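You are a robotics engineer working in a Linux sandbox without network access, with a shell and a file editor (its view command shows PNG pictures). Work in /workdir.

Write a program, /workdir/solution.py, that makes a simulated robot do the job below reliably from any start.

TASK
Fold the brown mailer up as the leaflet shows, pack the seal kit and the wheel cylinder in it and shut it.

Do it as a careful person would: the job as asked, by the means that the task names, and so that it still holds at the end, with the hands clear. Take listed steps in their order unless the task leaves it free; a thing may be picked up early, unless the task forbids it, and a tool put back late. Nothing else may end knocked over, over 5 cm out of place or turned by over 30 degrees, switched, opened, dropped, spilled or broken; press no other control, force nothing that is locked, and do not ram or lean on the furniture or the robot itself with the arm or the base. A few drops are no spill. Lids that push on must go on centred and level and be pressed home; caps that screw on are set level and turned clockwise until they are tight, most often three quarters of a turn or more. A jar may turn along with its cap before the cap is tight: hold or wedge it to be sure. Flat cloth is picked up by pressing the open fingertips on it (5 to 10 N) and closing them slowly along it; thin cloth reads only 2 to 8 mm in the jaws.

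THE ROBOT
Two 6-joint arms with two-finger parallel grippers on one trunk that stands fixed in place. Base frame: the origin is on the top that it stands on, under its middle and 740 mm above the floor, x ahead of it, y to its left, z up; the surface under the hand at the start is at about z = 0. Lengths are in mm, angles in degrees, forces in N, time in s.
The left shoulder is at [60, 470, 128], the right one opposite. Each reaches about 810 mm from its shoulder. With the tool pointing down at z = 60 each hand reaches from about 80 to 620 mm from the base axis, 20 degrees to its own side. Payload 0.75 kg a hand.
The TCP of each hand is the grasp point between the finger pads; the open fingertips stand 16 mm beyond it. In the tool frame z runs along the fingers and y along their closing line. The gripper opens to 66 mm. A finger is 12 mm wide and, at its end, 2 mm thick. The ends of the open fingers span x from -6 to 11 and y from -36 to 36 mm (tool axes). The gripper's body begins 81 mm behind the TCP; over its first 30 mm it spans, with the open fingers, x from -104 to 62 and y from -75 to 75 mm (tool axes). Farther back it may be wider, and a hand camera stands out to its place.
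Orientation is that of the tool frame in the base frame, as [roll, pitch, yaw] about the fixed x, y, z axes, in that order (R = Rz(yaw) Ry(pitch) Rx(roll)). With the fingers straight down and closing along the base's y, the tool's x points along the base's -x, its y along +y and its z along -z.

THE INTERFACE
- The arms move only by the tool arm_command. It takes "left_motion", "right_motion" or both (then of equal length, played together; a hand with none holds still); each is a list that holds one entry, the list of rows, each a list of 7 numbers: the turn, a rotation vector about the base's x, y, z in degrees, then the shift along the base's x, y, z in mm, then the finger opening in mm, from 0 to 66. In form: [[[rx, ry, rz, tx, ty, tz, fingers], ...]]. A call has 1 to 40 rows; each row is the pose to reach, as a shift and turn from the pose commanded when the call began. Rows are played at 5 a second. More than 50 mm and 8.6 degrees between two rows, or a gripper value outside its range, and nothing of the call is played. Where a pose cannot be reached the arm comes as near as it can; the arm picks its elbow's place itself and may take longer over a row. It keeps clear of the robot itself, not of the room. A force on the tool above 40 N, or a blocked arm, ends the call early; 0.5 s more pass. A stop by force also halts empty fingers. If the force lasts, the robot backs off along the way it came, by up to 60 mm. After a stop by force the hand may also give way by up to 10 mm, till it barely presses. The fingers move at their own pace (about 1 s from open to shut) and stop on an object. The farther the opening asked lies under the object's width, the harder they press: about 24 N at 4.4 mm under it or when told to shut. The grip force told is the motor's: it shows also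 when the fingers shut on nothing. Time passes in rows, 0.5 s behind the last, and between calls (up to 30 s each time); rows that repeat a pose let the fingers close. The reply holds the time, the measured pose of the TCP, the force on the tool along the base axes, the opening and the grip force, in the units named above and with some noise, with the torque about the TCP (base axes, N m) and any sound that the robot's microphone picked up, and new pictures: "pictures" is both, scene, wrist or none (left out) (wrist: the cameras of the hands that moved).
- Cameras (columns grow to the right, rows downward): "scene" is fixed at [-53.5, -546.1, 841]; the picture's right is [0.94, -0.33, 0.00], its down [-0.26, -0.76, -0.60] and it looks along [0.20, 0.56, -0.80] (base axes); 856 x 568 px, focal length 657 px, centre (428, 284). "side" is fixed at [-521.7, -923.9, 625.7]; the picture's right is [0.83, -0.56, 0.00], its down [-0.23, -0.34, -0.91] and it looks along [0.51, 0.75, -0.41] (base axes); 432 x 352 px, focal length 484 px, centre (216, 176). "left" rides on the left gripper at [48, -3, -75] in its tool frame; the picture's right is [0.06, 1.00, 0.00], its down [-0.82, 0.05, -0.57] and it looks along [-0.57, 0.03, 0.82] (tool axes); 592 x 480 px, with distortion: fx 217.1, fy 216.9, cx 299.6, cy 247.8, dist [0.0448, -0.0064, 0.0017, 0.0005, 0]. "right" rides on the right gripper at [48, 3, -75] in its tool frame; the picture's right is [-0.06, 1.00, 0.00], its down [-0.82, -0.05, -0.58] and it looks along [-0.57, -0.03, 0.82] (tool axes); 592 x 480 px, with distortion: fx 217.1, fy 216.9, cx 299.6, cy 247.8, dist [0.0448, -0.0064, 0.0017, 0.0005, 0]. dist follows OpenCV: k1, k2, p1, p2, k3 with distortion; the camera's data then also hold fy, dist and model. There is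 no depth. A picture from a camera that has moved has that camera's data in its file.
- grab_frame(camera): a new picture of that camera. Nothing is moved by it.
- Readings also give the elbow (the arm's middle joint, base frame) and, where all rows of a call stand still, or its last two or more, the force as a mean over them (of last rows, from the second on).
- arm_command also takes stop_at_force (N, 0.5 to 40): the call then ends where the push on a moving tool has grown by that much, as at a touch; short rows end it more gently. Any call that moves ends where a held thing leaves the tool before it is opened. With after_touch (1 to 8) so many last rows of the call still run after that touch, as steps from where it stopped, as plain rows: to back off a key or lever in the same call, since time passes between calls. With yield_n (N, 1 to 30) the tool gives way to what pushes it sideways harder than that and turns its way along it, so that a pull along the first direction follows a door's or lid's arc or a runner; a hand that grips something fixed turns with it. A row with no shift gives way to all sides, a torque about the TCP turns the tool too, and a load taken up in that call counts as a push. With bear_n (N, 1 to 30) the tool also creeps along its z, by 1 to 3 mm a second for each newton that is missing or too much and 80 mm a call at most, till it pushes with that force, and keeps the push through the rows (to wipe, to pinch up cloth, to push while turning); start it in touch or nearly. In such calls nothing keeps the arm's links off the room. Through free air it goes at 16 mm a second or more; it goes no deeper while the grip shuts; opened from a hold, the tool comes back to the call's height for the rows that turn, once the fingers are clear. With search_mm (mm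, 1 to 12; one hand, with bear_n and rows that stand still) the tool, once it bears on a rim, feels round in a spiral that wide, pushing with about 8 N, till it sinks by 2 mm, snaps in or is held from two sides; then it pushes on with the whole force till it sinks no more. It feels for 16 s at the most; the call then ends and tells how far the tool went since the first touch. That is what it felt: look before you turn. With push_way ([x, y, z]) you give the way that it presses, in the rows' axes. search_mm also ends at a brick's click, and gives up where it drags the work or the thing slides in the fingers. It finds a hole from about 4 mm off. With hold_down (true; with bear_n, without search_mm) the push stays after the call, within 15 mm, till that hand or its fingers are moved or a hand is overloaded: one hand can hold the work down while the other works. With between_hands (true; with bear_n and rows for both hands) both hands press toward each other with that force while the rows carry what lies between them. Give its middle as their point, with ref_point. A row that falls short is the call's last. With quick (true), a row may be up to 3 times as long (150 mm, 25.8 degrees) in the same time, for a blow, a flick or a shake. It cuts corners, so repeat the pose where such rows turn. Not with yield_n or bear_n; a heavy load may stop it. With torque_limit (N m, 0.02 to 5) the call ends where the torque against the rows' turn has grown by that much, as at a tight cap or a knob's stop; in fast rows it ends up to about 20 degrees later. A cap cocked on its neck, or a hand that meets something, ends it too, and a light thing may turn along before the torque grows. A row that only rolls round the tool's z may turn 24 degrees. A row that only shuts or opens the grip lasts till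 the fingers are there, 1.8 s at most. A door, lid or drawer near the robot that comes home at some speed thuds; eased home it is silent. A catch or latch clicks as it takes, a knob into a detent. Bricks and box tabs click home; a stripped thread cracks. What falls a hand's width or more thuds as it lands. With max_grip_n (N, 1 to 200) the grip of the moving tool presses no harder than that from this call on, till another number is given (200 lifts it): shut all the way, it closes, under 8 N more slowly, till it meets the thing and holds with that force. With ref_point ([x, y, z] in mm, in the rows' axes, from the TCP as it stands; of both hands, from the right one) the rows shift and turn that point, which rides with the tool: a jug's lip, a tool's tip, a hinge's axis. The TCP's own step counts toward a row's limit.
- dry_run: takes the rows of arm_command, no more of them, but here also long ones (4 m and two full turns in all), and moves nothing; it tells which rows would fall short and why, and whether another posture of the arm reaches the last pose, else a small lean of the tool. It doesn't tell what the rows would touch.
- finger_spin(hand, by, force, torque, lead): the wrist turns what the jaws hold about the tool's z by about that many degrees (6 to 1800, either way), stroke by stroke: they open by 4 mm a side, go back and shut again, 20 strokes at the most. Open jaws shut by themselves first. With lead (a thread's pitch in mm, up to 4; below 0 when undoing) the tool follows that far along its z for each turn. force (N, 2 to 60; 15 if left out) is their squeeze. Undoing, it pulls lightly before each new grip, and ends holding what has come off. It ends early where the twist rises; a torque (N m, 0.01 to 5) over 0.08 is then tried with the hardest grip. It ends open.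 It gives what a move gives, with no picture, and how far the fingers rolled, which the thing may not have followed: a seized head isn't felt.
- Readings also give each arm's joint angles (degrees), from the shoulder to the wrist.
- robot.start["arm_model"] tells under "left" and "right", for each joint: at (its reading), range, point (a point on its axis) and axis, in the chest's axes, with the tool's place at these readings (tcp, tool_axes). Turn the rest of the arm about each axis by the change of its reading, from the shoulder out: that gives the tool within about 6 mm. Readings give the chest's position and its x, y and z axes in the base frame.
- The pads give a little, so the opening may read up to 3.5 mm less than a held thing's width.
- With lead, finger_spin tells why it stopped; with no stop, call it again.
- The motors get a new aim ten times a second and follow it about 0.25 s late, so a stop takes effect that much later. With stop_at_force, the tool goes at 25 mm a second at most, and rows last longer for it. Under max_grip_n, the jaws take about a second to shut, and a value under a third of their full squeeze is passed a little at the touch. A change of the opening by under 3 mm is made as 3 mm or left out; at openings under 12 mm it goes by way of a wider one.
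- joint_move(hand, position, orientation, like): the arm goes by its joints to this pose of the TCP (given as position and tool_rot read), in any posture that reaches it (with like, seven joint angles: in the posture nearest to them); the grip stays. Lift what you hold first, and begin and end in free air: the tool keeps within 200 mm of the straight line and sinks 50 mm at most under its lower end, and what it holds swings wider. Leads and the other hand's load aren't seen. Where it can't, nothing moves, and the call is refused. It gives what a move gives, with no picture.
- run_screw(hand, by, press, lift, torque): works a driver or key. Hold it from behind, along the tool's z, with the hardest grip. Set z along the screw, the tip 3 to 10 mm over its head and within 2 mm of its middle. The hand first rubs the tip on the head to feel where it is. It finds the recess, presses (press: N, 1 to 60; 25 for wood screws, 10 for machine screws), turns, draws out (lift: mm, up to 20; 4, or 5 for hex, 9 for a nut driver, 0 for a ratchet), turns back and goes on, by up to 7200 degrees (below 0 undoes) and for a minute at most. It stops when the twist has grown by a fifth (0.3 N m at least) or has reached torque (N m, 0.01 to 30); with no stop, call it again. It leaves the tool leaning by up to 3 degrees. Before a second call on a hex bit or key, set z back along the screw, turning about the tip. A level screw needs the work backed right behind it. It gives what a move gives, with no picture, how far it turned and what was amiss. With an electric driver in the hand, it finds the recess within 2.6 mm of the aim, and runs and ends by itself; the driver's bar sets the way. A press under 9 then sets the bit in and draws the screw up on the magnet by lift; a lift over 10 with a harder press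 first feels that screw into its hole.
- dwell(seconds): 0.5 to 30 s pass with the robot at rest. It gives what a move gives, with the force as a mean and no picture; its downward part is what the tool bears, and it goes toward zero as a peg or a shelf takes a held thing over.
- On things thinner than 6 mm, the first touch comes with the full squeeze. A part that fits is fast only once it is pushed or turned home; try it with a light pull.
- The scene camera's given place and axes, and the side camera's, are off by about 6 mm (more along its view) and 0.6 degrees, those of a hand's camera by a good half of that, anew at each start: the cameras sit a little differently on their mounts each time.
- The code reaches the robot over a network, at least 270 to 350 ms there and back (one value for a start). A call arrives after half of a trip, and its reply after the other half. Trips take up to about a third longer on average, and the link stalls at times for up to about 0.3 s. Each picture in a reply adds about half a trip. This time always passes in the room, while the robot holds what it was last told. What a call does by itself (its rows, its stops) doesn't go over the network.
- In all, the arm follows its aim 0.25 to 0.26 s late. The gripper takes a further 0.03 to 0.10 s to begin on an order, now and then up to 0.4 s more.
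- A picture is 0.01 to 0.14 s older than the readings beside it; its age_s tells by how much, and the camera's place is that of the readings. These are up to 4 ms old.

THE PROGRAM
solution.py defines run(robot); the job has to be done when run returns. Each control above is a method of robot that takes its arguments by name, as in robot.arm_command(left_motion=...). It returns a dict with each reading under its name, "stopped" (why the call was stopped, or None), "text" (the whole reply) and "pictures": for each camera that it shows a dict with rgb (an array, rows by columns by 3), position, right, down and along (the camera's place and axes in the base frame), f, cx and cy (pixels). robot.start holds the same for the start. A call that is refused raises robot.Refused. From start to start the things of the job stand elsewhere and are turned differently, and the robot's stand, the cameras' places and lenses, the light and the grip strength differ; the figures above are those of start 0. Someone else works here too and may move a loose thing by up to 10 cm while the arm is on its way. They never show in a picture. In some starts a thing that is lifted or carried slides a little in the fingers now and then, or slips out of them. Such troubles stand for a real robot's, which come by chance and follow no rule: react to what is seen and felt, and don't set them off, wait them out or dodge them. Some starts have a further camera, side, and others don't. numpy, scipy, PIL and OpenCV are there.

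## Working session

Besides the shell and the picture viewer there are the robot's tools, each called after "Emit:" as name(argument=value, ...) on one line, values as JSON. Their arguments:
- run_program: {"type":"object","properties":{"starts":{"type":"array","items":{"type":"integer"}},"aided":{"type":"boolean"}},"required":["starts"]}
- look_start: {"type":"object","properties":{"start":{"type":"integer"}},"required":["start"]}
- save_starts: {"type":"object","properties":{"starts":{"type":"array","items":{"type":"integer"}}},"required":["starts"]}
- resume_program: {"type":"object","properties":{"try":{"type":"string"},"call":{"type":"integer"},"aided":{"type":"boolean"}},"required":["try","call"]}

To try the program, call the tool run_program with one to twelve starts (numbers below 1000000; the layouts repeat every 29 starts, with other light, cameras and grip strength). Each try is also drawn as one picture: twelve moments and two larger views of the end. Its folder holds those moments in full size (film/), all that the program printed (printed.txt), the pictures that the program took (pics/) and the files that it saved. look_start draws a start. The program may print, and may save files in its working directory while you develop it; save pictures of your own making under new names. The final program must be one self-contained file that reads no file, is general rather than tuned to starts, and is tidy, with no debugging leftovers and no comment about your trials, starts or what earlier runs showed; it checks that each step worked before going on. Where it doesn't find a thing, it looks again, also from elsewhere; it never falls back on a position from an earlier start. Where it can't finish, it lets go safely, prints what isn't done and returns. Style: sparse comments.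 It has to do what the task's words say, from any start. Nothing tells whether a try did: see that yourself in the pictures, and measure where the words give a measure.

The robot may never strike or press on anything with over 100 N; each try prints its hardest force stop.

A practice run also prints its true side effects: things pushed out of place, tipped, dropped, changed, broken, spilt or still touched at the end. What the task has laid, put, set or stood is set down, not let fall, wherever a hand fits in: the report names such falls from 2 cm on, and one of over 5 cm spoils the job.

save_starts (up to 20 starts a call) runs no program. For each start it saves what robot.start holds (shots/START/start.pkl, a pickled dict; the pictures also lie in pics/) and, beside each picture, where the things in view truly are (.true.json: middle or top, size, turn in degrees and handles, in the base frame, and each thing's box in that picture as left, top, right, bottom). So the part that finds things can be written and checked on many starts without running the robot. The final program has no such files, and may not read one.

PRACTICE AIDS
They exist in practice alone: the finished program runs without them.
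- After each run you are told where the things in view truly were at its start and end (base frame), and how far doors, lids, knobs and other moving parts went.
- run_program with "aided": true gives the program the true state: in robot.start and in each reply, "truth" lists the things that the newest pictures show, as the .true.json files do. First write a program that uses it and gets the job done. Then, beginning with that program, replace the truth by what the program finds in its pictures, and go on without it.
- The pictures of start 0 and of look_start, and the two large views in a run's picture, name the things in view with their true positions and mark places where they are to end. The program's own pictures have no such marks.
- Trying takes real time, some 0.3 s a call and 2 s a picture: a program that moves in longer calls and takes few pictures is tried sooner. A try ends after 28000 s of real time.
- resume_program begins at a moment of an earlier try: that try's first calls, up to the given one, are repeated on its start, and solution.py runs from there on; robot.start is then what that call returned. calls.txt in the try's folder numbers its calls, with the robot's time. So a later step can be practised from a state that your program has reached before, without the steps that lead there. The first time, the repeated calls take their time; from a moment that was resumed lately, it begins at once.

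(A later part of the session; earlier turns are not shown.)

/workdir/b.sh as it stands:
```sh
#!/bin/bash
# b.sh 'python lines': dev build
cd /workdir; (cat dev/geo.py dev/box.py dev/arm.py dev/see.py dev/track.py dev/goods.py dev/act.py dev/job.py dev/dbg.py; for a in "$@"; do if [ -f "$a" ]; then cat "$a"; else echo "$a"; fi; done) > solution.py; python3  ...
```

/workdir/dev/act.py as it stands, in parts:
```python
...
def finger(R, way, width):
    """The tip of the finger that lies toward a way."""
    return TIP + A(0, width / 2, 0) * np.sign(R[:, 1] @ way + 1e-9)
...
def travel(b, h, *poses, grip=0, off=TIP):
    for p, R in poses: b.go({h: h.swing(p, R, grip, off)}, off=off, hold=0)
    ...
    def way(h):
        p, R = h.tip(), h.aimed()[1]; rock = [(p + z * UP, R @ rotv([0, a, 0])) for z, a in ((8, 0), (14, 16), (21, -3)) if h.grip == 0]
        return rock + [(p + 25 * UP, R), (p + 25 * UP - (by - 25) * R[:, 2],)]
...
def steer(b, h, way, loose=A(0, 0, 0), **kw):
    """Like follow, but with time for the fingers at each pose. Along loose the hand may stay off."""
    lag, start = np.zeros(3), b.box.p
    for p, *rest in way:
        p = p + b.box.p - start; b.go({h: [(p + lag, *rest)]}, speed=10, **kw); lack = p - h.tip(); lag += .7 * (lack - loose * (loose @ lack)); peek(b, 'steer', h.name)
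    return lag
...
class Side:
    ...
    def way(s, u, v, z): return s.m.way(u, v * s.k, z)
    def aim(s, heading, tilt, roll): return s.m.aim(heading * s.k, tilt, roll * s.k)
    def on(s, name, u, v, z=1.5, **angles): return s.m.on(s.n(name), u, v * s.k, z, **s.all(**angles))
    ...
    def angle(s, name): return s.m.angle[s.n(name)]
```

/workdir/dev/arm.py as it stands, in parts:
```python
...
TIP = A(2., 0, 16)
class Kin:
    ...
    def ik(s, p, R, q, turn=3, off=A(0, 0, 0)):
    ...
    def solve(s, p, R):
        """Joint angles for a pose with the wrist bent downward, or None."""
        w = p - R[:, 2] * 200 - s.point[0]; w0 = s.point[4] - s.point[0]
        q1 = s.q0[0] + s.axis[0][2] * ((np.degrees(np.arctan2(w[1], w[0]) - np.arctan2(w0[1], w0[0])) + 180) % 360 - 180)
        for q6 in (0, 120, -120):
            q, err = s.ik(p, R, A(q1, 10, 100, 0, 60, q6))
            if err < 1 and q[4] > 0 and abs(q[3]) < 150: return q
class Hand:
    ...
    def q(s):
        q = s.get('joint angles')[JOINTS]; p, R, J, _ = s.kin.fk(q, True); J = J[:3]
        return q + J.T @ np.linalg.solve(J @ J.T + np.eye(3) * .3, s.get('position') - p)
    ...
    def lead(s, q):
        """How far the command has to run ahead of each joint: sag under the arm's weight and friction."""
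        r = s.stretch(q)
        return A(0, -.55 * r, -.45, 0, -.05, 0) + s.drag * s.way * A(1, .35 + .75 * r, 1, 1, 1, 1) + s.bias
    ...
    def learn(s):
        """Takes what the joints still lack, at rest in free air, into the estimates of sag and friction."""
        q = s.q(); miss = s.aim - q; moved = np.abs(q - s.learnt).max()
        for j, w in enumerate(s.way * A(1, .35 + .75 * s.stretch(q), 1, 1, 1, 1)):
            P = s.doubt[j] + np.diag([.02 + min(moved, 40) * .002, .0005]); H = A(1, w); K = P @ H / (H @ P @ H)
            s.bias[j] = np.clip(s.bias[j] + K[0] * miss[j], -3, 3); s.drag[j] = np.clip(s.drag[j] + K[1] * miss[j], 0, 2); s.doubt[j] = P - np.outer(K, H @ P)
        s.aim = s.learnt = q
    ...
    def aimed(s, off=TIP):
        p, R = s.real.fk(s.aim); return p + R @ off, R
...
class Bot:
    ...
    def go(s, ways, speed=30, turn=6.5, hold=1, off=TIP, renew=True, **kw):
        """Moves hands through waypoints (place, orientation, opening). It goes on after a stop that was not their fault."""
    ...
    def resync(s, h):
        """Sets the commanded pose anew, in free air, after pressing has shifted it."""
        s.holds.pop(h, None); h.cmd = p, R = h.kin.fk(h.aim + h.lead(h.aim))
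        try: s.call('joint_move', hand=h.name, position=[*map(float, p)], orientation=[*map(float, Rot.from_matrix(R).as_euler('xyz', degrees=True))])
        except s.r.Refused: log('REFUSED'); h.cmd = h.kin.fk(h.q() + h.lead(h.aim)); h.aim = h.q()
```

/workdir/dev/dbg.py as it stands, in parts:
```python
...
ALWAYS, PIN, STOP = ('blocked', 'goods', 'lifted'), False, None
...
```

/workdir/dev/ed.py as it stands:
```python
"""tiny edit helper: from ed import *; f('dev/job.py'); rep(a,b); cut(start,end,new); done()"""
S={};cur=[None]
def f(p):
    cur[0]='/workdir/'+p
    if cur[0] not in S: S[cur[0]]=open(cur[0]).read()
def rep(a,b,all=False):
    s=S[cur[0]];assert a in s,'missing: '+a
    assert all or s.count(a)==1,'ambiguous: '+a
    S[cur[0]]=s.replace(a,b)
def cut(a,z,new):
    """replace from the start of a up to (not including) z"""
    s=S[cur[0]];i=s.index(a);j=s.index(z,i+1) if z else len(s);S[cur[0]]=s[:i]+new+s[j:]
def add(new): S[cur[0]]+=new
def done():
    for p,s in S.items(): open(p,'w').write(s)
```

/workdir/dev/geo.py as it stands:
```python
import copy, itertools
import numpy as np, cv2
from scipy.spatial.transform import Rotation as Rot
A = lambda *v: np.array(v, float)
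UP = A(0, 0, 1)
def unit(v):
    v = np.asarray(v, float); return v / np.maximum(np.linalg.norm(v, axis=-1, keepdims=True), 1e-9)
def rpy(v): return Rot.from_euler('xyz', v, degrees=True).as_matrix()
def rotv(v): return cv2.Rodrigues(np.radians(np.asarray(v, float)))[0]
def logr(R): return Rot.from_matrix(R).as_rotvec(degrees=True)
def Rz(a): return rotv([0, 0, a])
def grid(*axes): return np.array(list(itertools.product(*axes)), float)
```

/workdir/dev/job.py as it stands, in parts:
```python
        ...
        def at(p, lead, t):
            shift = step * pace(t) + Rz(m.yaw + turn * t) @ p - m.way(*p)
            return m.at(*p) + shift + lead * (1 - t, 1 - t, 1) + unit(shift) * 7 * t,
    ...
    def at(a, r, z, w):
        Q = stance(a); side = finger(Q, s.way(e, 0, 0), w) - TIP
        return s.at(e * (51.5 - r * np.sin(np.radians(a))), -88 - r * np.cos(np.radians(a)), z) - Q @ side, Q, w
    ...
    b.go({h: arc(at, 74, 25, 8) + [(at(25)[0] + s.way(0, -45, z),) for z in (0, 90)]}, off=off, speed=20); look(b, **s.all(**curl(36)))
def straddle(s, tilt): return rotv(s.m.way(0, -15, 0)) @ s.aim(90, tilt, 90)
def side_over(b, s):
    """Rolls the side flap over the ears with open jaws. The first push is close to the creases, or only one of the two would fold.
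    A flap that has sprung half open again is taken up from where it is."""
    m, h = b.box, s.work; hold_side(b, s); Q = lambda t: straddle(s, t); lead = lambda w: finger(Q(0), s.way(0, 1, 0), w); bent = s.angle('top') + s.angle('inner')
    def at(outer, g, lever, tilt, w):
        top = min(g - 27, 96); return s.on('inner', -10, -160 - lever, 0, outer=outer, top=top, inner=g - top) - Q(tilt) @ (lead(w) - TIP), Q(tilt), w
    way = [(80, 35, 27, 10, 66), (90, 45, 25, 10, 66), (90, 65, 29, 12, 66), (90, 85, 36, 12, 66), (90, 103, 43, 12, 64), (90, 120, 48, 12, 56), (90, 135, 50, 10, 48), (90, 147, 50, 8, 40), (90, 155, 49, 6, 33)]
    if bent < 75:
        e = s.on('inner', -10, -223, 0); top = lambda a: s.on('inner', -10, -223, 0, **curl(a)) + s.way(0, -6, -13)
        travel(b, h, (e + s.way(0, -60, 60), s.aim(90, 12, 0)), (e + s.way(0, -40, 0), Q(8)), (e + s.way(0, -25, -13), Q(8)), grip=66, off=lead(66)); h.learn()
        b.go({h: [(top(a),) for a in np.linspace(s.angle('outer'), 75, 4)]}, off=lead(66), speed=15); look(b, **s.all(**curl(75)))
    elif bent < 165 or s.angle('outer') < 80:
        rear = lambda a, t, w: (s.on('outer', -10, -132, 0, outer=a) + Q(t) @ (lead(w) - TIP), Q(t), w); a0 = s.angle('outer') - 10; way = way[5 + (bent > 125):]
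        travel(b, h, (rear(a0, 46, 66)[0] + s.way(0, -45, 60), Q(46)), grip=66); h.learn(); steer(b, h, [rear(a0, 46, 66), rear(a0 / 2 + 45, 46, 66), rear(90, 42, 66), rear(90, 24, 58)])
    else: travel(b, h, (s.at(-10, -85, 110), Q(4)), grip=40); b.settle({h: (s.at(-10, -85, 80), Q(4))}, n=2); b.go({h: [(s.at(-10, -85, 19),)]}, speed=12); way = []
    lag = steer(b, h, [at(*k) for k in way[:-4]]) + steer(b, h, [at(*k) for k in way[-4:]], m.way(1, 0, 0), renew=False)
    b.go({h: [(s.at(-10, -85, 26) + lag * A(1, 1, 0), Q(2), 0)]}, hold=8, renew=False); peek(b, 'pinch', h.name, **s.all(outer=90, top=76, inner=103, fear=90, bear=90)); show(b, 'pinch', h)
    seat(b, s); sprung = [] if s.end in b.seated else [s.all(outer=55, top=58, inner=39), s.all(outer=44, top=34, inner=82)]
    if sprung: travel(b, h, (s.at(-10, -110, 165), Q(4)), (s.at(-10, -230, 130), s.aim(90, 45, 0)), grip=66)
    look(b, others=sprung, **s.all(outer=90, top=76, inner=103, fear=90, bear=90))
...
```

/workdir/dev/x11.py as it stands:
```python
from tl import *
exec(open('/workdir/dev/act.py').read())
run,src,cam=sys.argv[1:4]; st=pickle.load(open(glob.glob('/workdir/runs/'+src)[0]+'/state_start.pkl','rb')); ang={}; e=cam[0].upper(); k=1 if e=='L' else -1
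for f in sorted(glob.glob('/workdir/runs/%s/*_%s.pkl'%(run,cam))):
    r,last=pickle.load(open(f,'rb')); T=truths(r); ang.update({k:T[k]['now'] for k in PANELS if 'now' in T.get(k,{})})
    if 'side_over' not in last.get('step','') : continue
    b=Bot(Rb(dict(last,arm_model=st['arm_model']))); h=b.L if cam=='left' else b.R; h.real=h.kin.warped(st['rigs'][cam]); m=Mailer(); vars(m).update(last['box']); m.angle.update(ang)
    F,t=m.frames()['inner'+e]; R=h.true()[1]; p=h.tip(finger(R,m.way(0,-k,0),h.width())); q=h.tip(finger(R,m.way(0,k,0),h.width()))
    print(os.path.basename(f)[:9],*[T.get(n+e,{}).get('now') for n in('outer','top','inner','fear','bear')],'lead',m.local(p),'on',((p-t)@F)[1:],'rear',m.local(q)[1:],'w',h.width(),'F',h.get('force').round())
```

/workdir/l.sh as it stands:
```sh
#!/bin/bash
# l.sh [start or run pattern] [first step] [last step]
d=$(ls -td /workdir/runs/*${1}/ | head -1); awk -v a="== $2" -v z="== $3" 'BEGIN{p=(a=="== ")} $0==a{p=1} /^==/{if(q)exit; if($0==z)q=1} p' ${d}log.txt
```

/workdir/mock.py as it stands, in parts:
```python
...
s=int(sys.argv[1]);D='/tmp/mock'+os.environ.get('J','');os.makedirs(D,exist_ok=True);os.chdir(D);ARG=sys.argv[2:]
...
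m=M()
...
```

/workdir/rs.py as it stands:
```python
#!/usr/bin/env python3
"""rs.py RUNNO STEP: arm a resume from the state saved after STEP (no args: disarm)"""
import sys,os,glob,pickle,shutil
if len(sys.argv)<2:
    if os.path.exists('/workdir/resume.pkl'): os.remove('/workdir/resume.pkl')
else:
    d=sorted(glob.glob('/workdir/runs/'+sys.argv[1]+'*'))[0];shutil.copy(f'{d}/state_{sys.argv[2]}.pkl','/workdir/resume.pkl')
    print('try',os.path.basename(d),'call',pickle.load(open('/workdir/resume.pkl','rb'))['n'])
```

```bash
cd /workdir/dev; python3 x11.py 086_start13 081_start13 left; cd ..; ./l.sh 086_start13 | grep -v "steer t" | cut -c1-150
```

```text
542_look_ 76.2 8.3 25.4 91.6 88.0 lead [ -9.3  90.6 119.5] on [210.  -2.] rear [155.8 110.9] w 65.8 F [-4. 11. -2.]
545_steer 84.6 5.9 21.5 91.6 88.9 lead [-13.1  88.6  96.4] on [183.8  -2. ] rear [153.4  85.3] w 65.8 F [-0. -0.  7.]
547_steer 90.4 15.2 31.8 91.6 90.1 lead [-7.5 70.1 91.6] on [184.2  -1.4] rear [134.6  80.7] w 65.5 F [-4. 13.  1.]
549_steer 90.4 32.9 33.2 91.6 90.1 lead [-9.2 59.7 85.2] on [187.5  -0.7] rear [124.   71.8] w 65.8 F [3. 1. 8.]
551_steer 90.4 51.3 31.5 91.6 90.1 lead [-9.7 44.8 77. ] on [198.1  -0.3] rear [109.1  63.4] w 65.8 F [-5. 11.  3.]
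553_steer 90.4 74.4 31.5 91.6 90.0 lead [-10.1  39.8  58.2] on [202.6  -0.5] rear [104.4  44.8] w 66.1 F [1. 3. 6.]
555_steer 88.4 93.1 29.5 91.6 89.3 lead [-10.4  39.   42.1] on [210.3  -0.5] rear [93.4 30.9] w 55.6 F [ 2. -2.  7.]
557_steer 89.0 98.2 33.9 89.4 89.4 lead [-9.4 42.9 33.6] on [211.   -0.5] rear [90.  25.4] w 47.9 F [-4. 10.  2.]
559_steer 90.3 99.5 46.6 89.9 89.9 lead [-9.1 51.9 25.1] on [209.7  -0.6] rear [89.6 19.7] w 38.1 F [ 2. -2.  5.]
561_steer 90.3 99.3 56.2 89.8 89.8 lead [-10.2  59.8  21.5] on [208.8  -0. ] rear [90.7 18.1] w 31.1 F [-5. 10.  1.]
563_pinch 90.0 68.3 111.7 89.5 89.5 lead [-13.1  81.5  24.5] on [204.5   1.1] rear [89.8 24.2] w 8.4 F [ -0.  -2. -12.]
566_bear_ 90.4 79.8 100.5 90.0 90.0 lead [-7.7 80.4 15.2] on [212.4   0.2] rear [89.5 15.4] w 9.1 F [-5.  8. 22.]
572_look_ 89.6 80.2 99.1 89.5 None lead [-11.7  70.1 120.8] on [107.1 -11.3] rear [103.9 117.5] w 33.9 F [ 1. -1. -7.]
== side_overL
  seen 0.89 1
543 look t 849.4 ([271.0, 56.0, 2.0], -2.0, 0) front=89 fearL=92 bearL=88 outerL=76 topL=8 innerL=25 fearR=89 bearR=89 outerR=90 topR=80 innerR=99
  fine [ 1.5 -0.1  0.4]
563 pinch t 871.5 ([269.0, 57.0, 2.0], -1.0, 0) front=88 back=89 fearL=90 bearL=90 outerL=90 topL=68 innerL=112 fearR=89 outerR=90 topR=80 innerR=99
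563 pinch l tip [-13.1  85.6  24.4] err [-3.3 -3.  -1.6] F [ -0.  -2. -12.] w 8.4
565 >> heard: click
566 bear t 876.1 ([270.0, 56.0, 2.0], -2.0, 0) front=88 back=89 fearL=90 bearL=90 outerL=90 topL=80 innerL=100 fearR=89 outerR=90 topR=80 innerR=99
566 bear l tip [-7.7 84.9 15.3] err [  2.1  -3.7 -10.7] F [-5.  8. 22.] w 9.1
  seen 0.88 1
573 look t 883.0 ([268.0, 58.0, 2.0], 0.0, 0) front=89 back=89 lid=-12 fearL=90 outerL=90 topL=80 innerL=99 fearR=90 bearR=90 outerR=90 topR=80 innerR
  fine [1.8 0.4 0.2]
580 end t 895.6 ([268.0, 56.0, 2.0], 0.0, 0) lid=-12 tuck=16 fearL=90 topL=80 innerL=99 fearR=90 bearR=90 outerR=90 topR=80 innerR=99
```

```bash
cd /workdir; ./rs.py; cat > /tmp/x.py <<'EOF'
_so = side_over
def side_over(b, s):
    h = s.work; m = b.box
    for lean in (-15, -8, 0, 8):
        out = []
        for t in (30, 38, 46):
            Q = rotv(m.way(0, lean, 0)) @ s.aim(90, t, 90); lead = finger(straddle(s, 0), s.way(0, 1, 0), 66)
            for a in (40, 90):
                p = s.on('outer', -10, -132, 0, outer=a) + Q @ (lead - TIP); q, e = h.real.ik(p - Q @ TIP, Q, h.real.solve(s.at(-10, -85, 40), straddle(s, 10))); out.append('%d:%s%s' % (t, q[3:].round().astype(int), '!' * int(e > 1)))
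        print('IK', s.end, lean, *out)
    _so(b, s)
STEPS = [(side_over if f is _so else f, e, g) for f, e, g in STEPS]
EOF
./b.sh /tmp/x.py; OWN=1 Q=1 STOP=side_overL ./mock.py 6 2>&1 | grep -E "^IK" | sed 's/  */ /g'
```

```text
IK R -15 30:[ 3 27 -122] 30:[ 0 33 -119] 38:[ 22 17 -143] 38:[ 14 22 -133] 46:[ 53 13 -174]! 46:[ 47 15 -166]
IK R -8 30:[ 14 33 -131] 30:[ 11 39 -126] 38:[ 32 25 -149] 38:[ 25 29 -140] 46:[ 56 21 -174]! 46:[ 49 22 -165]
IK R 0 30:[ 24 41 -137] 30:[ 20 46 -131] 38:[ 39 33 -152] 38:[ 33 37 -143] 46:[ 60 29 -174] 46:[ 52 30 -162]
IK R 8 30:[ 31 49 -139] 30:[ 27 54 -133] 38:[ 43 42 -152] 38:[ 38 45 -144] 46:[ 61 37 -169] 46:[ 54 38 -159]
IK L -15 30:[ 21 14 -147] 30:[ 10 18 -133] 38:[ 47 12 -174]! 38:[ 49 13 -174] 46:[ 49 11 -174]! 46:[ 51 12 -174]!
IK L -8 30:[ 33 23 -158] 30:[ 25 25 -146] 38:[ 49 21 -174]! 38:[ 51 21 -174] 46:[ 51 20 -174]! 46:[ 53 21 -174]!
IK L 0 30:[ 39 32 -163] 30:[ 34 34 -153] 38:[ 50 31 -174]! 38:[ 53 31 -174] 46:[ 53 30 -174]! 46:[ 55 30 -174]!
IK L 8 30:[ 42 41 -165] 30:[ 39 43 -157] 38:[ 52 40 -174]! 38:[ 54 40 -172] 46:[ 55 39 -174]! 46:[ 58 39 -174]!
```

```bash
cd /workdir/dev; python3 - <<'EOF'
from ed import *
f('dev/job.py')
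cut("        rear = lambda a, t, w: (s.on('outer'", "    else: travel(b, h, (s.at(-10, -85, 110)", '''        a = s.angle('outer'); way = [(a, min(bent, 110), 28, 32, 62), (a, 122, 40, 32, 60), (a, 135, 46, 32, 45), (a / 2 + 45, 135, 48, 22, 45)] + way[6:]; p, R, w = at(*way[0])
        travel(b, h, (p + s.way(0, -45, 70), R), (p + s.way(0, -10, 18), R), grip=w); h.learn()
''')
rep("def straddle(s, tilt): return rotv(s.m.way(0, -15, 0))", "def straddle(s, tilt): return rotv(s.m.way(0, np.interp(tilt, (12, 32), (-15, -5)), 0))")
rep("s.at(-10, -85, 26) + lag", "s.at(-10, -85, 24) + lag")
rep("steer(b, h, [at(*k) for k in way[:-4]]) + steer(b, h, [at(*k) for k in way[-4:]], m.way(1, 0, 0), renew=False)", "steer(b, h, [at(*k) for k in way[:-4]]) + steer(b, h, [at(*k) for k in way[-4:]], m.way(1, 0, 0), renew=False)")
done()
EOF
cd ..; cat > /tmp/x.py <<'EOF'
_seat = seat; ONCE = []
def seat(b, s):
    if ONCE: return _seat(b, s)
    ONCE.append(1); h = s.work; move = lambda by, *rest, **kw: b.go({h: [(h.aimed()[0] + by, *rest)]}, renew=False, **kw)
    move(0, hold=3, max_grip_n=5); move(15 * UP, speed=8, hold=0); move(0, None, 34, hold=3); move(80 * UP, straddle(s, 6), speed=15, hold=0, max_grip_n=200); b.resync(h)
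WATCH=True; STOP='side_overL'
EOF
./rs.py 081_start13 side_upL; ./b.sh /tmp/x.py
```

```text
try 081_start13 call 536
```

Emit:
resume_program(try="081_start13", call=536, aided=true)

```text
start 13: the program ran to its end; ended at 991 s after 124 calls; force stops 3, the hardest at 41 N; side effects: none; picture: runs/087_start13/film.png
truly, at the start (base frame, mm): brown mailer middle [111.0, 133.0, 2.0], turned -98.0 degrees; seal kit middle [91.0, -275.0, 20.0], turned 166.0 degrees; brown mailer inside top [115.0, 132.0, 3.0], turned -98.0 degrees; wheel cylinder middle [114.0, -182.0, 25.0], turned 166.0 degrees; brown mailer tuck flap middle [354.0, 100.0, 2.0], turned to -0.0 degrees (shut 90.0, open 0.0); brown mailer lid middle [276.0, 111.0, 2.0], turned to -0.0 degrees (shut 90.0, open 0.0); brown mailer right lid wing middle [262.0, 11.0, 2.0], turned to 0.0 degrees (shut 90.0, open 0.0); box leaflet middle [548.0, 136.0, 133.0], turned -91.0 degrees; brown mailer left lid wing middle [289.0, 211.0, 2.0], turned to 0.0 degrees (shut 90.0, open 0.0); brown mailer back wall middle [194.0, 121.0, 2.0], turned to -0.0 degrees (shut 90.0, open 0.0); brown mailer right back ear middle [178.0, 15.0, 2.0], turned to 0.0 degrees (shut 90.0, open 0.0); brown mailer left back ear middle [207.0, 228.0, 2.0], turned to 0.0 degrees (shut 90.0, open 0.0); blue shorts middle [345.0, -374.0, 33.0], its own corners (two of the hem, then the upper outer ends) [[337.0, -426.0, 1.0], [454.0, -421.0, 1.0], [468.0, -313.0, 3.0], [319.0, -286.0, 3.0]], the middle of its top edge [424.0, -358.0, 1.0], 18% lying open; goods board middle [102.0, -232.0, 6.0], turned 166.0 degrees; brown mailer right inner wall middle [85.0, -58.0, 2.0], turned to -0.0 degrees (shut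 90.0, open 0.0); brown mailer right outer wall middle [95.0, 13.0, 2.0], turned to -0.0 degrees (shut 90.0, open 0.0)
truly, at the end (base frame, mm): brown mailer middle [274.0, 67.0, 2.0], turned -92.0 degrees; seal kit middle [91.0, -275.0, 20.0], turned 166.0 degrees; brown mailer inside top [278.0, 67.0, 3.0], turned -92.0 degrees; wheel cylinder middle [114.0, -182.0, 25.0], turned 166.0 degrees; brown mailer right lid wing middle [331.0, -36.0, 115.0], turned to -1.1 degrees (shut 90.0, open 0.0); brown mailer tuck flap middle [341.0, 65.0, 193.0], turned to 15.6 degrees (shut 90.0, open 0.0); brown mailer right wall top middle [271.0, -18.0, 67.0], turned to 80.8 degrees (shut 90.0, open 0.0); brown mailer left lid wing middle [337.0, 166.0, 115.0], turned to -0.9 degrees (shut 90.0, open 0.0); brown mailer lid middle [333.0, 65.0, 116.0], turned to -12.1 degrees (shut 90.0, open 0.0); brown mailer left inner wall middle [277.0, 170.0, 76.0], turned to 66.1 degrees (shut 90.0, open 0.0); brown mailer right inner wall middle [271.0, -14.0, 36.0], turned to 98.5 degrees (shut 90.0, open 0.0); brown mailer right front ear middle [243.0, -17.0, 32.0], turned to 89.5 degrees (shut 90.0, open 0.0); brown mailer right outer wall middle [271.0, -21.0, 34.0], turned to 89.6 degrees (shut 90.0, open 0.0); brown mailer left wall top middle [278.0, 196.0, 56.0], turned to 30.0 degrees (shut 90.0, open 0.0); brown mailer right back ear middle [299.0, -19.0, 32.0], turned to 89.5 degrees (shut 90.0, open 0.0); brown mailer front wall middle [223.0, 69.0, 34.0], turned to 90.6 degrees (shut 90.0, open 0.0)
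truly, parts that move: brown mailer tuck flap turns from 90 (shut) to 0 (open) degrees: -0 at the start, -0 to 15.7 on the way, 15.6 at the end; brown mailer lid turns from 90 (shut) to 0 (open) degrees: -0 at the start, -12.5 to -0 on the way, -12.1 at the end; brown mailer right lid wing turns from 90 (shut) to 0 (open) degrees: 0 at the start, -1.3 to 0 on the way, -1.1 at the end; brown mailer left lid wing turns from 90 (shut) to 0 (open) degrees: 0 at the start, -1 to 0 on the way, -0.9 at the end; brown mailer back wall turns from 90 (shut) to 0 (open) degrees: -0 at the start, -0 to 91.2 on the way, 91.1 at the end; brown mailer right back ear turns from 90 (shut) to 0 (open) degrees: 0 at the start, 0 to 89.5 on the way, 89.5 at the end; brown mailer left back ear turns from 90 (shut) to 0 (open) degrees: 0 at the start, 0 to 147.8 on the way, 88.3 at the end; brown mailer right inner wall turns from 90 (shut) to 0 (open) degrees: -0 at the start, -0 to 99 on the way, 98.5 at the end
FAILED side_overL
```

```bash
cd /workdir/dev; python3 x11.py 087_start13 081_start13 left; cd ..; ./l.sh 087_start13 | grep -v "steer t" | cut -c1-150
```

```text
542_look_ 75.5 8.6 26.4 91.6 87.9 lead [ -9.7  90.5 120. ] on [210.9  -1.8] rear [155.7 111.4] w 65.8 F [-4. 11. -1.]
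545_steer 84.1 6.2 22.0 91.6 88.8 lead [-13.   88.7  97.1] on [184.7  -2. ] rear [153.5  86.2] w 65.8 F [ 1. -1.  8.]
547_steer 90.4 15.6 31.5 91.6 90.1 lead [-8.  70.2 91.3] on [183.8  -1.4] rear [134.7  80.4] w 65.5 F [-4. 13.  1.]
549_steer 90.4 33.7 32.8 91.6 90.1 lead [-9.2 59.2 85. ] on [187.8  -0.7] rear [123.6  71.7] w 65.8 F [2. 1. 8.]
551_steer 90.4 50.9 31.5 91.6 90.1 lead [-9.8 45.7 77.1] on [197.2  -0.2] rear [110.1  63.9] w 65.8 F [-5. 11.  3.]
553_steer 90.4 70.5 30.9 91.6 90.0 lead [-9.2 36.4 61.4] on [205.4  -0.5] rear [100.7  47.6] w 65.8 F [0. 3. 6.]
555_steer 90.4 89.8 30.5 91.6 90.0 lead [-9.7 38.5 43.8] on [208.   -0.7] rear [92.9 32.6] w 55.6 F [ 2. -2.  7.]
557_steer 89.1 98.2 34.7 91.5 89.4 lead [-9.9 42.7 32.5] on [211.7  -0.5] rear [89.9 24.4] w 47.9 F [-4. 11.  3.]
559_steer 90.4 99.4 45.9 90.9 90.2 lead [-8.6 51.7 26.1] on [209.   -0.6] rear [92.2 20.5] w 40.9 F [0. 2. 4.]
561_steer 90.3 99.2 55.8 90.4 89.9 lead [-9.5 60.3 22.4] on [207.8   0.5] rear [90.9 19.1] w 30.8 F [-3. 10.  2.]
563_pinch 90.0 68.8 111.2 89.5 89.5 lead [-12.5  81.8  23.9] on [205.    1.5] rear [90.2 23.5] w 8.4 F [  1.  -6. -11.]
572_look_ None 54.2 61.9 88.4 None lead [ 23.  227.2 130.2] on [ 3.9 11.4] rear [227.9 130.1] w 65.8 F [10. -2.  0.]
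577_steer 51.7 54.2 61.9 88.4 88.1 lead [-9.7 97.5 67.4] on [190.2  -0.5] rear [151.1  34.3] w 63.0 F [3. 1. 7.]
579_steer 60.3 54.9 62.1 102.4 102.4 lead [-7.9 81.1 67.1] on [196.5   0.3] rear [131.5  34.9] w 59.8 F [-6. 11.  5.]
581_steer 67.4 48.5 68.1 135.1 135.1 lead [-7.6 73.3 65.5] on [197.   1.] rear [110.4  40.6] w 44.8 F [-11.  19.  20.]
583_steer 84.3 42.2 69.8 91.7 147.8 lead [-6.8 53.9 61.8] on [198.    0.7] rear [95.1 43.6] w 45.1 F [-8. 18. 16.]
586_block 91.1 12.4 100.9 115.3 None lead [-4.3 43.7 55.2] on [205.3   0.6] rear [88.9 41.8] w 47.2 F [ 2. -4.  6.]
592_look_ 52.0 39.9 64.8 91.6 None lead [-23.4  55.6 142.7] on [259.3 -46.2] rear [114.  124.4] w 61.2 F [ 1. -1. -1.]
600_look_ 50.6 39.9 64.6 91.6 None lead [-25.1  55.  143.2] on [263.1 -44. ] rear [113.4 124.8] w 61.2 F [ 1. -1. -1.]
605_steer 50.7 45.7 67.4 91.5 88.2 lead [-10.6  98.4  69. ] on [191.9  -0.1] rear [150.3  36.8] w 61.2 F [2. 2. 6.]
607_steer 62.6 47.3 69.9 102.6 98.6 lead [-8.5 80.4 66.4] on [195.4   0.9] rear [131.9  33.4] w 61.2 F [-8. 12.  8.]
609_steer 68.8 42.4 74.6 111.6 128.3 lead [-8.2 74.  65.5] on [195.4   0.9] rear [111.9  39.9] w 45.8 F [-13.  19.  21.]
611_steer 85.6 24.0 89.5 91.6 143.1 lead [-6.3 52.7 60.4] on [200.1   0.7] rear [93.  42.8] w 44.1 F [-7. 14. 16.]
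614_block 90.8 19.4 94.4 104.6 None lead [-4.6 41.4 54.5] on [207.2   0.1] rear [89.2 41.1] w 49.7 F [ 2. -7.  6.]
620_look_ 52.0 39.8 64.8 91.6 None lead [-24.5  52.4 139.6] on [261.2 -42. ] rear [113.6 122.1] w 63.7 F [-0.  2. -4.]
629_look_ None 39.8 64.5 91.5 None lead [-25.2  51.1 141.5] on [263.4 -42.7] rear [112.2 123.7] w 63.7 F [-0.  2. -4.]
634_steer 51.4 45.8 66.6 91.5 88.2 lead [-10.1  98.8  68.9] on [190.7   0.1] rear [153.   35.5] w 63.7 F [0. 3. 5.]
636_steer 59.1 47.9 69.8 92.9 93.6 lead [-6.7 81.6 66.8] on [198.1   0.6] rear [131.8  35.1] w 59.5 F [-6. 11.  5.]
638_steer 66.1 42.2 75.1 114.6 120.7 lead [-6.1 73.9 65.6] on [198.5   1. ] rear [112.1  40.3] w 45.8 F [-8. 17. 18.]
640_steer 87.6 -1.2 113.9 91.6 140.5 lead [-4.5 52.7 59.6] on [201.    0.9] rear [91.9 42.8] w 42.7 F [-8. 11. 14.]
643_block 90.0 13.1 100.8 91.6 None lead [-2.4 42.7 55.3] on [207.4  -0. ] rear [89.9 41.3] w 49.3 F [ 3. -8.  5.]
649_look_ 51.9 30.0 66.1 91.6 88.3 lead [-20.9  55.9 140.4] on [265.1 -28.3] rear [116.  121.8] w 63.0 F [ 2. -2. -4.]
652_faile 51.9 30.0 66.1 91.6 88.3 lead [-21.7  55.3 140.4] on [265.6 -28. ] rear [115.5 121.8] w 63.0 F [ 2. -2. -4.]
== side_overL
  seen 0.90 1
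543 look t 849.3 ([271.0, 56.0, 2.0], -2.0, 0) front=89 fearL=92 bearL=88 outerL=76 topL=9 innerL=26 fearR=89 bearR=89 outerR=90 topR=80 innerR=99
  fine [ 1.5 -0.1  0.4]
563 pinch t 872.2 ([269.0, 57.0, 2.0], -1.0, 0) front=88 back=89 fearL=90 bearL=90 outerL=90 topL=69 innerL=111 fearR=89 outerR=90 topR=80 innerR=99
563 pinch l tip [-12.5  86.   23.7] err [-1.9 -4.  -0.3] F [  1.  -6. -11.] w 8.4
  seen 0.91 3
573 look t 887.4 ([268.0, 58.0, 2.0], 0.0, 0) front=89 back=89 lid=-12 fearL=88 topL=54 innerL=62 fearR=89 bearR=89 outerR=90 topR=80 innerR=99
  WRONG [ 2.1 -1.1  0.2] topL=36/54 innerL=80/62
  NOT MET {'outerL': 52, 'innerL': 80}
584 >> stopped in row 4 (left hand): the force on the tool passed its limit at 41 N 
  BLOCKED Blocked
587 blocked t 905.1 ([269.0, 57.0, 2.0], 0.0, 0) front=91 back=89 lid=-12 fearL=115 outerL=91 topL=11 innerL=102 fearR=90 bearR=90 outerR=90 topR=81 i
  seen 0.88 1
593 look t 911.9 ([269.0, 57.0, 2.0], -1.0, 0) front=91 back=89 fearL=92 bearL=88 outerL=52 topL=40 innerL=65 fearR=90 bearR=90 outerR=90 topR=81 inne
  fine [ 2.1 -0.1  0.7]
  hold r [ 1.5  5.9 -2.5] F [-2.  -6.4 21.1]
  seen 0.87 1
601 look t 921.5 ([271.0, 62.0, 2.0], -1.0, 0) front=91 back=89 fearL=92 outerL=51 topL=40 innerL=65 fearR=90 bearR=90 outerR=90 topR=81 innerR=99
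  fine [ 2.2 -0.2  0.3]
612 >> stopped in row 4 (left hand): the force on the tool passed its limit at 40 N 
  BLOCKED Blocked
615 blocked t 936.6 ([271.0, 62.0, 2.0], -1.0, 0) front=90 back=91 lid=-12 fearL=103 outerL=91 topL=20 innerL=94 fearR=90 bearR=90 outerR=90 topR=81 i
  seen 0.89 1
621 look t 943.4 ([271.0, 62.0, 2.0], -1.0, 0) front=90 back=91 fearL=92 bearL=88 outerL=52 topL=40 innerL=65 fearR=90 bearR=90 outerR=90 topR=81 inne
  fine [2.7 0.1 0.1]
  hold r [ 0.3  6.5 -2.5] F [ 2.4  0.9 25.6]
  seen 0.88 1
630 look t 954.5 ([273.0, 67.0, 2.0], -2.0, 0) front=90 back=91 lid=-12 fearL=92 topL=40 innerL=64 fearR=90 bearR=90 outerR=90 topR=81 innerR=99
  fine [ 2.8 -0.3  0.7]
641 >> stopped in row 4 (left hand): the force on the tool passed its limit at 40 N 
  BLOCKED Blocked
644 blocked t 969.4 ([274.0, 68.0, 2.0], -2.0, 0) front=91 back=91 lid=-12 fearL=92 outerL=90 topL=14 innerL=100 fearR=90 bearR=90 outerR=90 topR=81 i
  seen 0.91 1
650 look t 976.1 ([274.0, 67.0, 2.0], -2.0, 0) front=91 back=91 fearL=92 bearL=88 outerL=52 topL=30 innerL=66 fearR=90 bearR=90 outerR=90 topR=81 inne
  fine [2.1 0.2 0.3]
FAILED side_overL
653 failed t 976.1 ([274.0, 67.0, 2.0], -2.0, 0) front=91 fearL=92 bearL=88 outerL=52 topL=30 innerL=66 fearR=90 bearR=90 outerR=90 topR=81 innerR=98
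660 end t 990.4 ([274.0, 67.0, 2.0], -2.0, 0) front=91 lid=-12 tuck=16 topL=30 innerL=66 fearR=90 bearR=90 outerR=90 topR=81 innerR=98
```

```bash
cd /workdir/dev; python3 - <<'EOF'
from ed import *
f('dev/job.py')
cut("        a = s.angle('outer'); way = [(a, min(bent", "    else: travel(b, h, (s.at(-10, -85, 110)", '''        rear = lambda a, lever, t, w: (s.on('outer', -10, -88 - lever, 0, outer=a) + Q(t) @ (lead(w) - TIP), Q(t), w); a = s.angle('outer'); way = way[5 + (bent > 125):]; p, R, _ = rear(a - 12, 54, 32, 66)
        travel(b, h, (p + s.way(0, -30, 70), R), (p + s.way(0, 0, 8), R), grip=66); h.learn()
        steer(b, h, [rear(*k) for k in ((a, 54, 32, 66), (a / 2 + 45, 52, 32, 66), (90, 50, 32, 66), (90, 43, 20, 58))])
''')
done()
EOF
cd ..; ./b.sh /tmp/x.py
```

```text
(no output)
```

Emit:
resume_program(try="081_start13", call=536, aided=true)

```text
start 13: the program ran to its end; ended at 939 s after 69 calls; force stops 1, the hardest at 40 N; side effects: none; picture: runs/088_start13/film.png
truly, at the start (base frame, mm): brown mailer middle [111.0, 133.0, 2.0], turned -98.0 degrees; seal kit middle [91.0, -275.0, 20.0], turned 166.0 degrees; brown mailer inside top [115.0, 132.0, 3.0], turned -98.0 degrees; wheel cylinder middle [114.0, -182.0, 25.0], turned 166.0 degrees; brown mailer tuck flap middle [354.0, 100.0, 2.0], turned to -0.0 degrees (shut 90.0, open 0.0); brown mailer lid middle [276.0, 111.0, 2.0], turned to -0.0 degrees (shut 90.0, open 0.0); brown mailer right lid wing middle [262.0, 11.0, 2.0], turned to 0.0 degrees (shut 90.0, open 0.0); box leaflet middle [548.0, 136.0, 133.0], turned -91.0 degrees; brown mailer left lid wing middle [289.0, 211.0, 2.0], turned to 0.0 degrees (shut 90.0, open 0.0); brown mailer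 back wall middle [194.0, 121.0, 2.0], turned to -0.0 degrees (shut 90.0, open 0.0); brown mailer right back ear middle [178.0, 15.0, 2.0], turned to 0.0 degrees (shut 90.0, open 0.0); brown mailer left back ear middle [207.0, 228.0, 2.0], turned to 0.0 degrees (shut 90.0, open 0.0); blue shorts middle [345.0, -374.0, 33.0], its own corners (two of the hem, then the upper outer ends) [[337.0, -426.0, 1.0], [454.0, -421.0, 1.0], [468.0, -313.0, 3.0], [319.0, -286.0, 3.0]], the middle of its top edge [424.0, -358.0, 1.0], 18% lying open; goods board middle [102.0, -232.0, 6.0], turned 166.0 degrees; brown mailer right inner wall middle [85.0, -58.0, 2.0], turned to -0.0 degrees (shut 90.0, open 0.0); brown mailer right outer wall middle [95.0, 13.0, 2.0], turned to -0.0 degrees (shut 90.0, open 0.0)
truly, at the end (base frame, mm): brown mailer middle [269.0, 64.0, 2.0], turned -90.0 degrees; seal kit middle [91.0, -275.0, 20.0], turned 166.0 degrees; brown mailer inside top [273.0, 64.0, 3.0], turned -90.0 degrees; wheel cylinder middle [114.0, -182.0, 25.0], turned 166.0 degrees; brown mailer right lid wing middle [334.0, -37.0, 115.0], turned to -1.2 degrees (shut 90.0, open 0.0); brown mailer tuck flap middle [343.0, 64.0, 192.0], turned to 15.7 degrees (shut 90.0, open 0.0); brown mailer left lid wing middle [332.0, 165.0, 115.0], turned to -0.9 degrees (shut 90.0, open 0.0); brown mailer right wall top middle [269.0, -22.0, 67.0], turned to 80.4 degrees (shut 90.0, open 0.0); brown mailer left wall top middle [268.0, 149.0, 67.0], turned to 80.1 degrees (shut 90.0, open 0.0); brown mailer lid middle [333.0, 64.0, 115.0], turned to -12.5 degrees (shut 90.0, open 0.0); brown mailer right front ear middle [240.0, -22.0, 33.0], turned to 89.5 degrees (shut 90.0, open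 0.0); brown mailer right inner wall middle [269.0, -18.0, 36.0], turned to 98.9 degrees (shut 90.0, open 0.0); brown mailer right outer wall middle [269.0, -25.0, 34.0], turned to 89.6 degrees (shut 90.0, open 0.0); brown mailer right back ear middle [299.0, -21.0, 33.0], turned to 89.5 degrees (shut 90.0, open 0.0); brown mailer left front ear middle [239.0, 148.0, 33.0], turned to 89.5 degrees (shut 90.0, open 0.0); brown mailer left inner wall middle [268.0, 145.0, 36.0], turned to 99.2 degrees (shut 90.0, open 0.0)
truly, parts that move: brown mailer tuck flap turns from 90 (shut) to 0 (open) degrees: -0 at the start, -0 to 15.7 on the way, 15.7 at the end; brown mailer lid turns from 90 (shut) to 0 (open) degrees: -0 at the start, -12.5 to -0 on the way, -12.5 at the end; brown mailer right lid wing turns from 90 (shut) to 0 (open) degrees: 0 at the start, -1.3 to 0 on the way, -1.2 at the end; brown mailer left lid wing turns from 90 (shut) to 0 (open) degrees: 0 at the start, -1 to 0 on the way, -0.9 at the end; brown mailer back wall turns from 90 (shut) to 0 (open) degrees: -0 at the start, -0 to 89.2 on the way, 89.2 at the end; brown mailer right back ear turns from 90 (shut) to 0 (open) degrees: 0 at the start, 0 to 89.5 on the way, 89.5 at the end; brown mailer left back ear turns from 90 (shut) to 0 (open) degrees: 0 at the start, 0 to 90.1 on the way, 89.5 at the end; brown mailer right inner wall turns from 90 (shut) to 0 (open) degrees: -0 at the start, -0 to 99 on the way, 98.9 at the end
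```

```bash
cd /workdir/dev; python3 x11.py 088_start13 081_start13 left | tail -n +11; cd ..; ./l.sh 088_start13 | grep -v "steer t" | cut -c1-150
```

```text
563_pinch 90.0 70.0 110.1 89.5 89.5 lead [-10.9  80.1  23.6] on [205.3  -0.3] rear [88.5 23.2] w 8.4 F [-0.  2.  1.]
573_look_ 89.9 None 109.3 89.5 None lead [ 23.9 228.9 128.3] on [ 98.5 147.6] rear [229.2 128.4] w 65.5 F [11. -3.  0.]
582_look_ 89.9 None 109.0 89.5 None lead [ 31.4 228.5 128. ] on [ 98.  146.9] rear [230. 128.] w 65.5 F [ 6. -1. -2.]
588_pinch 89.9 71.3 108.8 89.5 None lead [-9.8 81.5 22. ] on [206.7   1.1] rear [89.9 21.7] w 8.4 F [-4. 11. -0.]
591_bear_ 90.4 80.1 100.2 90.0 None lead [-4.8 80.5 13.5] on [214.1   0.3] rear [89.6 13.8] w 9.1 F [-4. 10. 23.]
597_look_ 89.6 80.1 99.2 89.5 None lead [-10.2  67.3 119.6] on [108.4 -14.1] rear [101.  116.2] w 33.9 F [ 0. -1. -8.]
== side_overL
  seen 0.90 1
543 look t 849.4 ([271.0, 56.0, 2.0], -2.0, 0) front=89 fearL=92 bearL=88 outerL=76 topL=9 innerL=26 fearR=89 bearR=89 outerR=90 topR=80 innerR=99
  fine [ 1.5 -0.1  0.4]
563 pinch t 871.6 ([270.0, 56.0, 2.0], -2.0, 0) front=89 back=89 fearL=90 bearL=90 outerL=90 topL=70 innerL=110 fearR=89 outerR=90 topR=80 innerR=99
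563 pinch l tip [-10.9  84.3  23.4] err [-1.2 -3.8 -0.6] F [-0.  2.  1.] w 8.4
566 >> stopped in row 1 (right hand): the force on the tool passed its limit at 40 N 
  seen 0.85 3
574 look t 887.5 ([268.0, 57.0, 2.0], 0.0, 0) front=89 back=89 fearL=90 outerL=90 topL=69 innerL=109 fearR=89 bearR=89 outerR=90 topR=80 innerR=99
  fine [ 2.8 -0.1 -0. ]
  NOT MET {'outerL': 92, 'innerL': 107}
  hold r [ 1.9  6.8 -2.5] F [ 2.4  0.4 24. ]
  seen 0.88 1
583 look t 900.7 ([271.0, 62.0, 2.0], -1.0, 0) front=89 back=89 fearL=90 outerL=90 innerL=109 fearR=90 bearR=89 outerR=90 topR=80 innerR=99
  fine [1.3 0.6 0.4]
588 pinch t 914.2 ([271.0, 63.0, 2.0], -1.0, 0) front=89 back=89 lid=-12 fearL=90 outerL=90 topL=71 innerL=109 fearR=90 outerR=90 topR=80 innerR=99
588 pinch l tip [-9.7 85.7 21.8] err [ 0.3  0.7 -2.2] F [-4. 11. -0.] w 8.4
590 >> heard: click
591 bear t 918.8 ([272.0, 63.0, 2.0], -1.0, 0) front=89 back=89 lid=-12 fearL=90 outerL=90 topL=80 innerL=100 fearR=90 outerR=90 topR=80 innerR=99
591 bear l tip [-4.9 85.  13.7] err [  5.1   0.  -10.3] F [-4. 10. 23.] w 9.1
  seen 0.86 1
598 look t 925.6 ([269.0, 65.0, 2.0], 0.0, 0) front=89 back=89 lid=-12 fearL=90 outerL=90 topL=80 innerL=99 fearR=90 bearR=90 outerR=90 topR=80 innerR
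  fine [2.9 0.2 0.6]
605 end t 938.0 ([269.0, 64.0, 2.0], 0.0, 0) lid=-12 tuck=16 fearL=90 topL=80 innerL=99 fearR=90 bearR=90 outerR=90 topR=80 innerR=99
```

```bash
cd /workdir; cat > /tmp/x.py <<'EOF'
_steer = steer; ONCE = []
def steer(b, h, way, *a, **kw):
    r = _steer(b, h, way, *a, **kw)
    if a and not ONCE: ONCE.append(1); raise Blocked
    return r
WATCH=True; STOP='side_overL'
EOF
./b.sh /tmp/x.py
```

```text
(no output)
```

Emit:
resume_program(try="081_start13", call=536, aided=true)

```text
start 13: the program ran to its end; ended at 936 s after 82 calls; force stops 1, the hardest at 40 N; side effects: none; picture: runs/089_start13/film.png
truly, at the start (base frame, mm): brown mailer middle [111.0, 133.0, 2.0], turned -98.0 degrees; seal kit middle [91.0, -275.0, 20.0], turned 166.0 degrees; brown mailer inside top [115.0, 132.0, 3.0], turned -98.0 degrees; wheel cylinder middle [114.0, -182.0, 25.0], turned 166.0 degrees; brown mailer tuck flap middle [354.0, 100.0, 2.0], turned to -0.0 degrees (shut 90.0, open 0.0); brown mailer lid middle [276.0, 111.0, 2.0], turned to -0.0 degrees (shut 90.0, open 0.0); brown mailer right lid wing middle [262.0, 11.0, 2.0], turned to 0.0 degrees (shut 90.0, open 0.0); box leaflet middle [548.0, 136.0, 133.0], turned -91.0 degrees; brown mailer left lid wing middle [289.0, 211.0, 2.0], turned to 0.0 degrees (shut 90.0, open 0.0); brown mailer back wall middle [194.0, 121.0, 2.0], turned to -0.0 degrees (shut 90.0, open 0.0); brown mailer right back ear middle [178.0, 15.0, 2.0], turned to 0.0 degrees (shut 90.0, open 0.0); brown mailer left back ear middle [207.0, 228.0, 2.0], turned to 0.0 degrees (shut 90.0, open 0.0); blue shorts middle [345.0, -374.0, 33.0], its own corners (two of the hem, then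 the upper outer ends) [[337.0, -426.0, 1.0], [454.0, -421.0, 1.0], [468.0, -313.0, 3.0], [319.0, -286.0, 3.0]], the middle of its top edge [424.0, -358.0, 1.0], 18% lying open; goods board middle [102.0, -232.0, 6.0], turned 166.0 degrees; brown mailer right inner wall middle [85.0, -58.0, 2.0], turned to -0.0 degrees (shut 90.0, open 0.0); brown mailer right outer wall middle [95.0, 13.0, 2.0], turned to -0.0 degrees (shut 90.0, open 0.0)
truly, at the end (base frame, mm): brown mailer middle [272.0, 59.0, 2.0], turned -91.0 degrees; seal kit middle [91.0, -275.0, 20.0], turned 166.0 degrees; brown mailer inside top [276.0, 59.0, 3.0], turned -91.0 degrees; wheel cylinder middle [114.0, -182.0, 25.0], turned 166.0 degrees; brown mailer right lid wing middle [334.0, -43.0, 115.0], turned to -1.2 degrees (shut 90.0, open 0.0); brown mailer tuck flap middle [346.0, 57.0, 193.0], turned to 15.7 degrees (shut 90.0, open 0.0); brown mailer right wall top middle [270.0, -26.0, 67.0], turned to 80.4 degrees (shut 90.0, open 0.0); brown mailer left lid wing middle [338.0, 158.0, 115.0], turned to -0.9 degrees (shut 90.0, open 0.0); brown mailer lid middle [336.0, 57.0, 115.0], turned to -12.4 degrees (shut 90.0, open 0.0); brown mailer left wall top middle [274.0, 144.0, 67.0], turned to 80.3 degrees (shut 90.0, open 0.0); brown mailer right front ear middle [241.0, -26.0, 33.0], turned to 89.5 degrees (shut 90.0, open 0.0); brown mailer right inner wall middle [270.0, -23.0, 36.0], turned to 98.9 degrees (shut 90.0, open 0.0); brown mailer right outer wall middle [270.0, -30.0, 34.0], turned to 89.6 degrees (shut 90.0, open 0.0); brown mailer right back ear middle [300.0, -27.0, 33.0], turned to 89.5 degrees (shut 90.0, open 0.0); brown mailer front wall middle [220.0, 60.0,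 34.0], turned to 89.3 degrees (shut 90.0, open 0.0); brown mailer left front ear middle [245.0, 144.0, 33.0], turned to 89.5 degrees (shut 90.0, open 0.0)
truly, parts that move: brown mailer tuck flap turns from 90 (shut) to 0 (open) degrees: -0 at the start, -0 to 15.7 on the way, 15.7 at the end; brown mailer lid turns from 90 (shut) to 0 (open) degrees: -0 at the start, -12.5 to -0 on the way, -12.4 at the end; brown mailer right lid wing turns from 90 (shut) to 0 (open) degrees: 0 at the start, -1.3 to 0 on the way, -1.2 at the end; brown mailer left lid wing turns from 90 (shut) to 0 (open) degrees: 0 at the start, -1 to 0 on the way, -0.9 at the end; brown mailer back wall turns from 90 (shut) to 0 (open) degrees: -0 at the start, -0 to 89.2 on the way, 89.2 at the end; brown mailer right back ear turns from 90 (shut) to 0 (open) degrees: 0 at the start, 0 to 89.5 on the way, 89.5 at the end; brown mailer left back ear turns from 90 (shut) to 0 (open) degrees: 0 at the start, 0 to 90.1 on the way, 89.5 at the end; brown mailer right inner wall turns from 90 (shut) to 0 (open) degrees: -0 at the start, -0 to 99 on the way, 98.9 at the end
```

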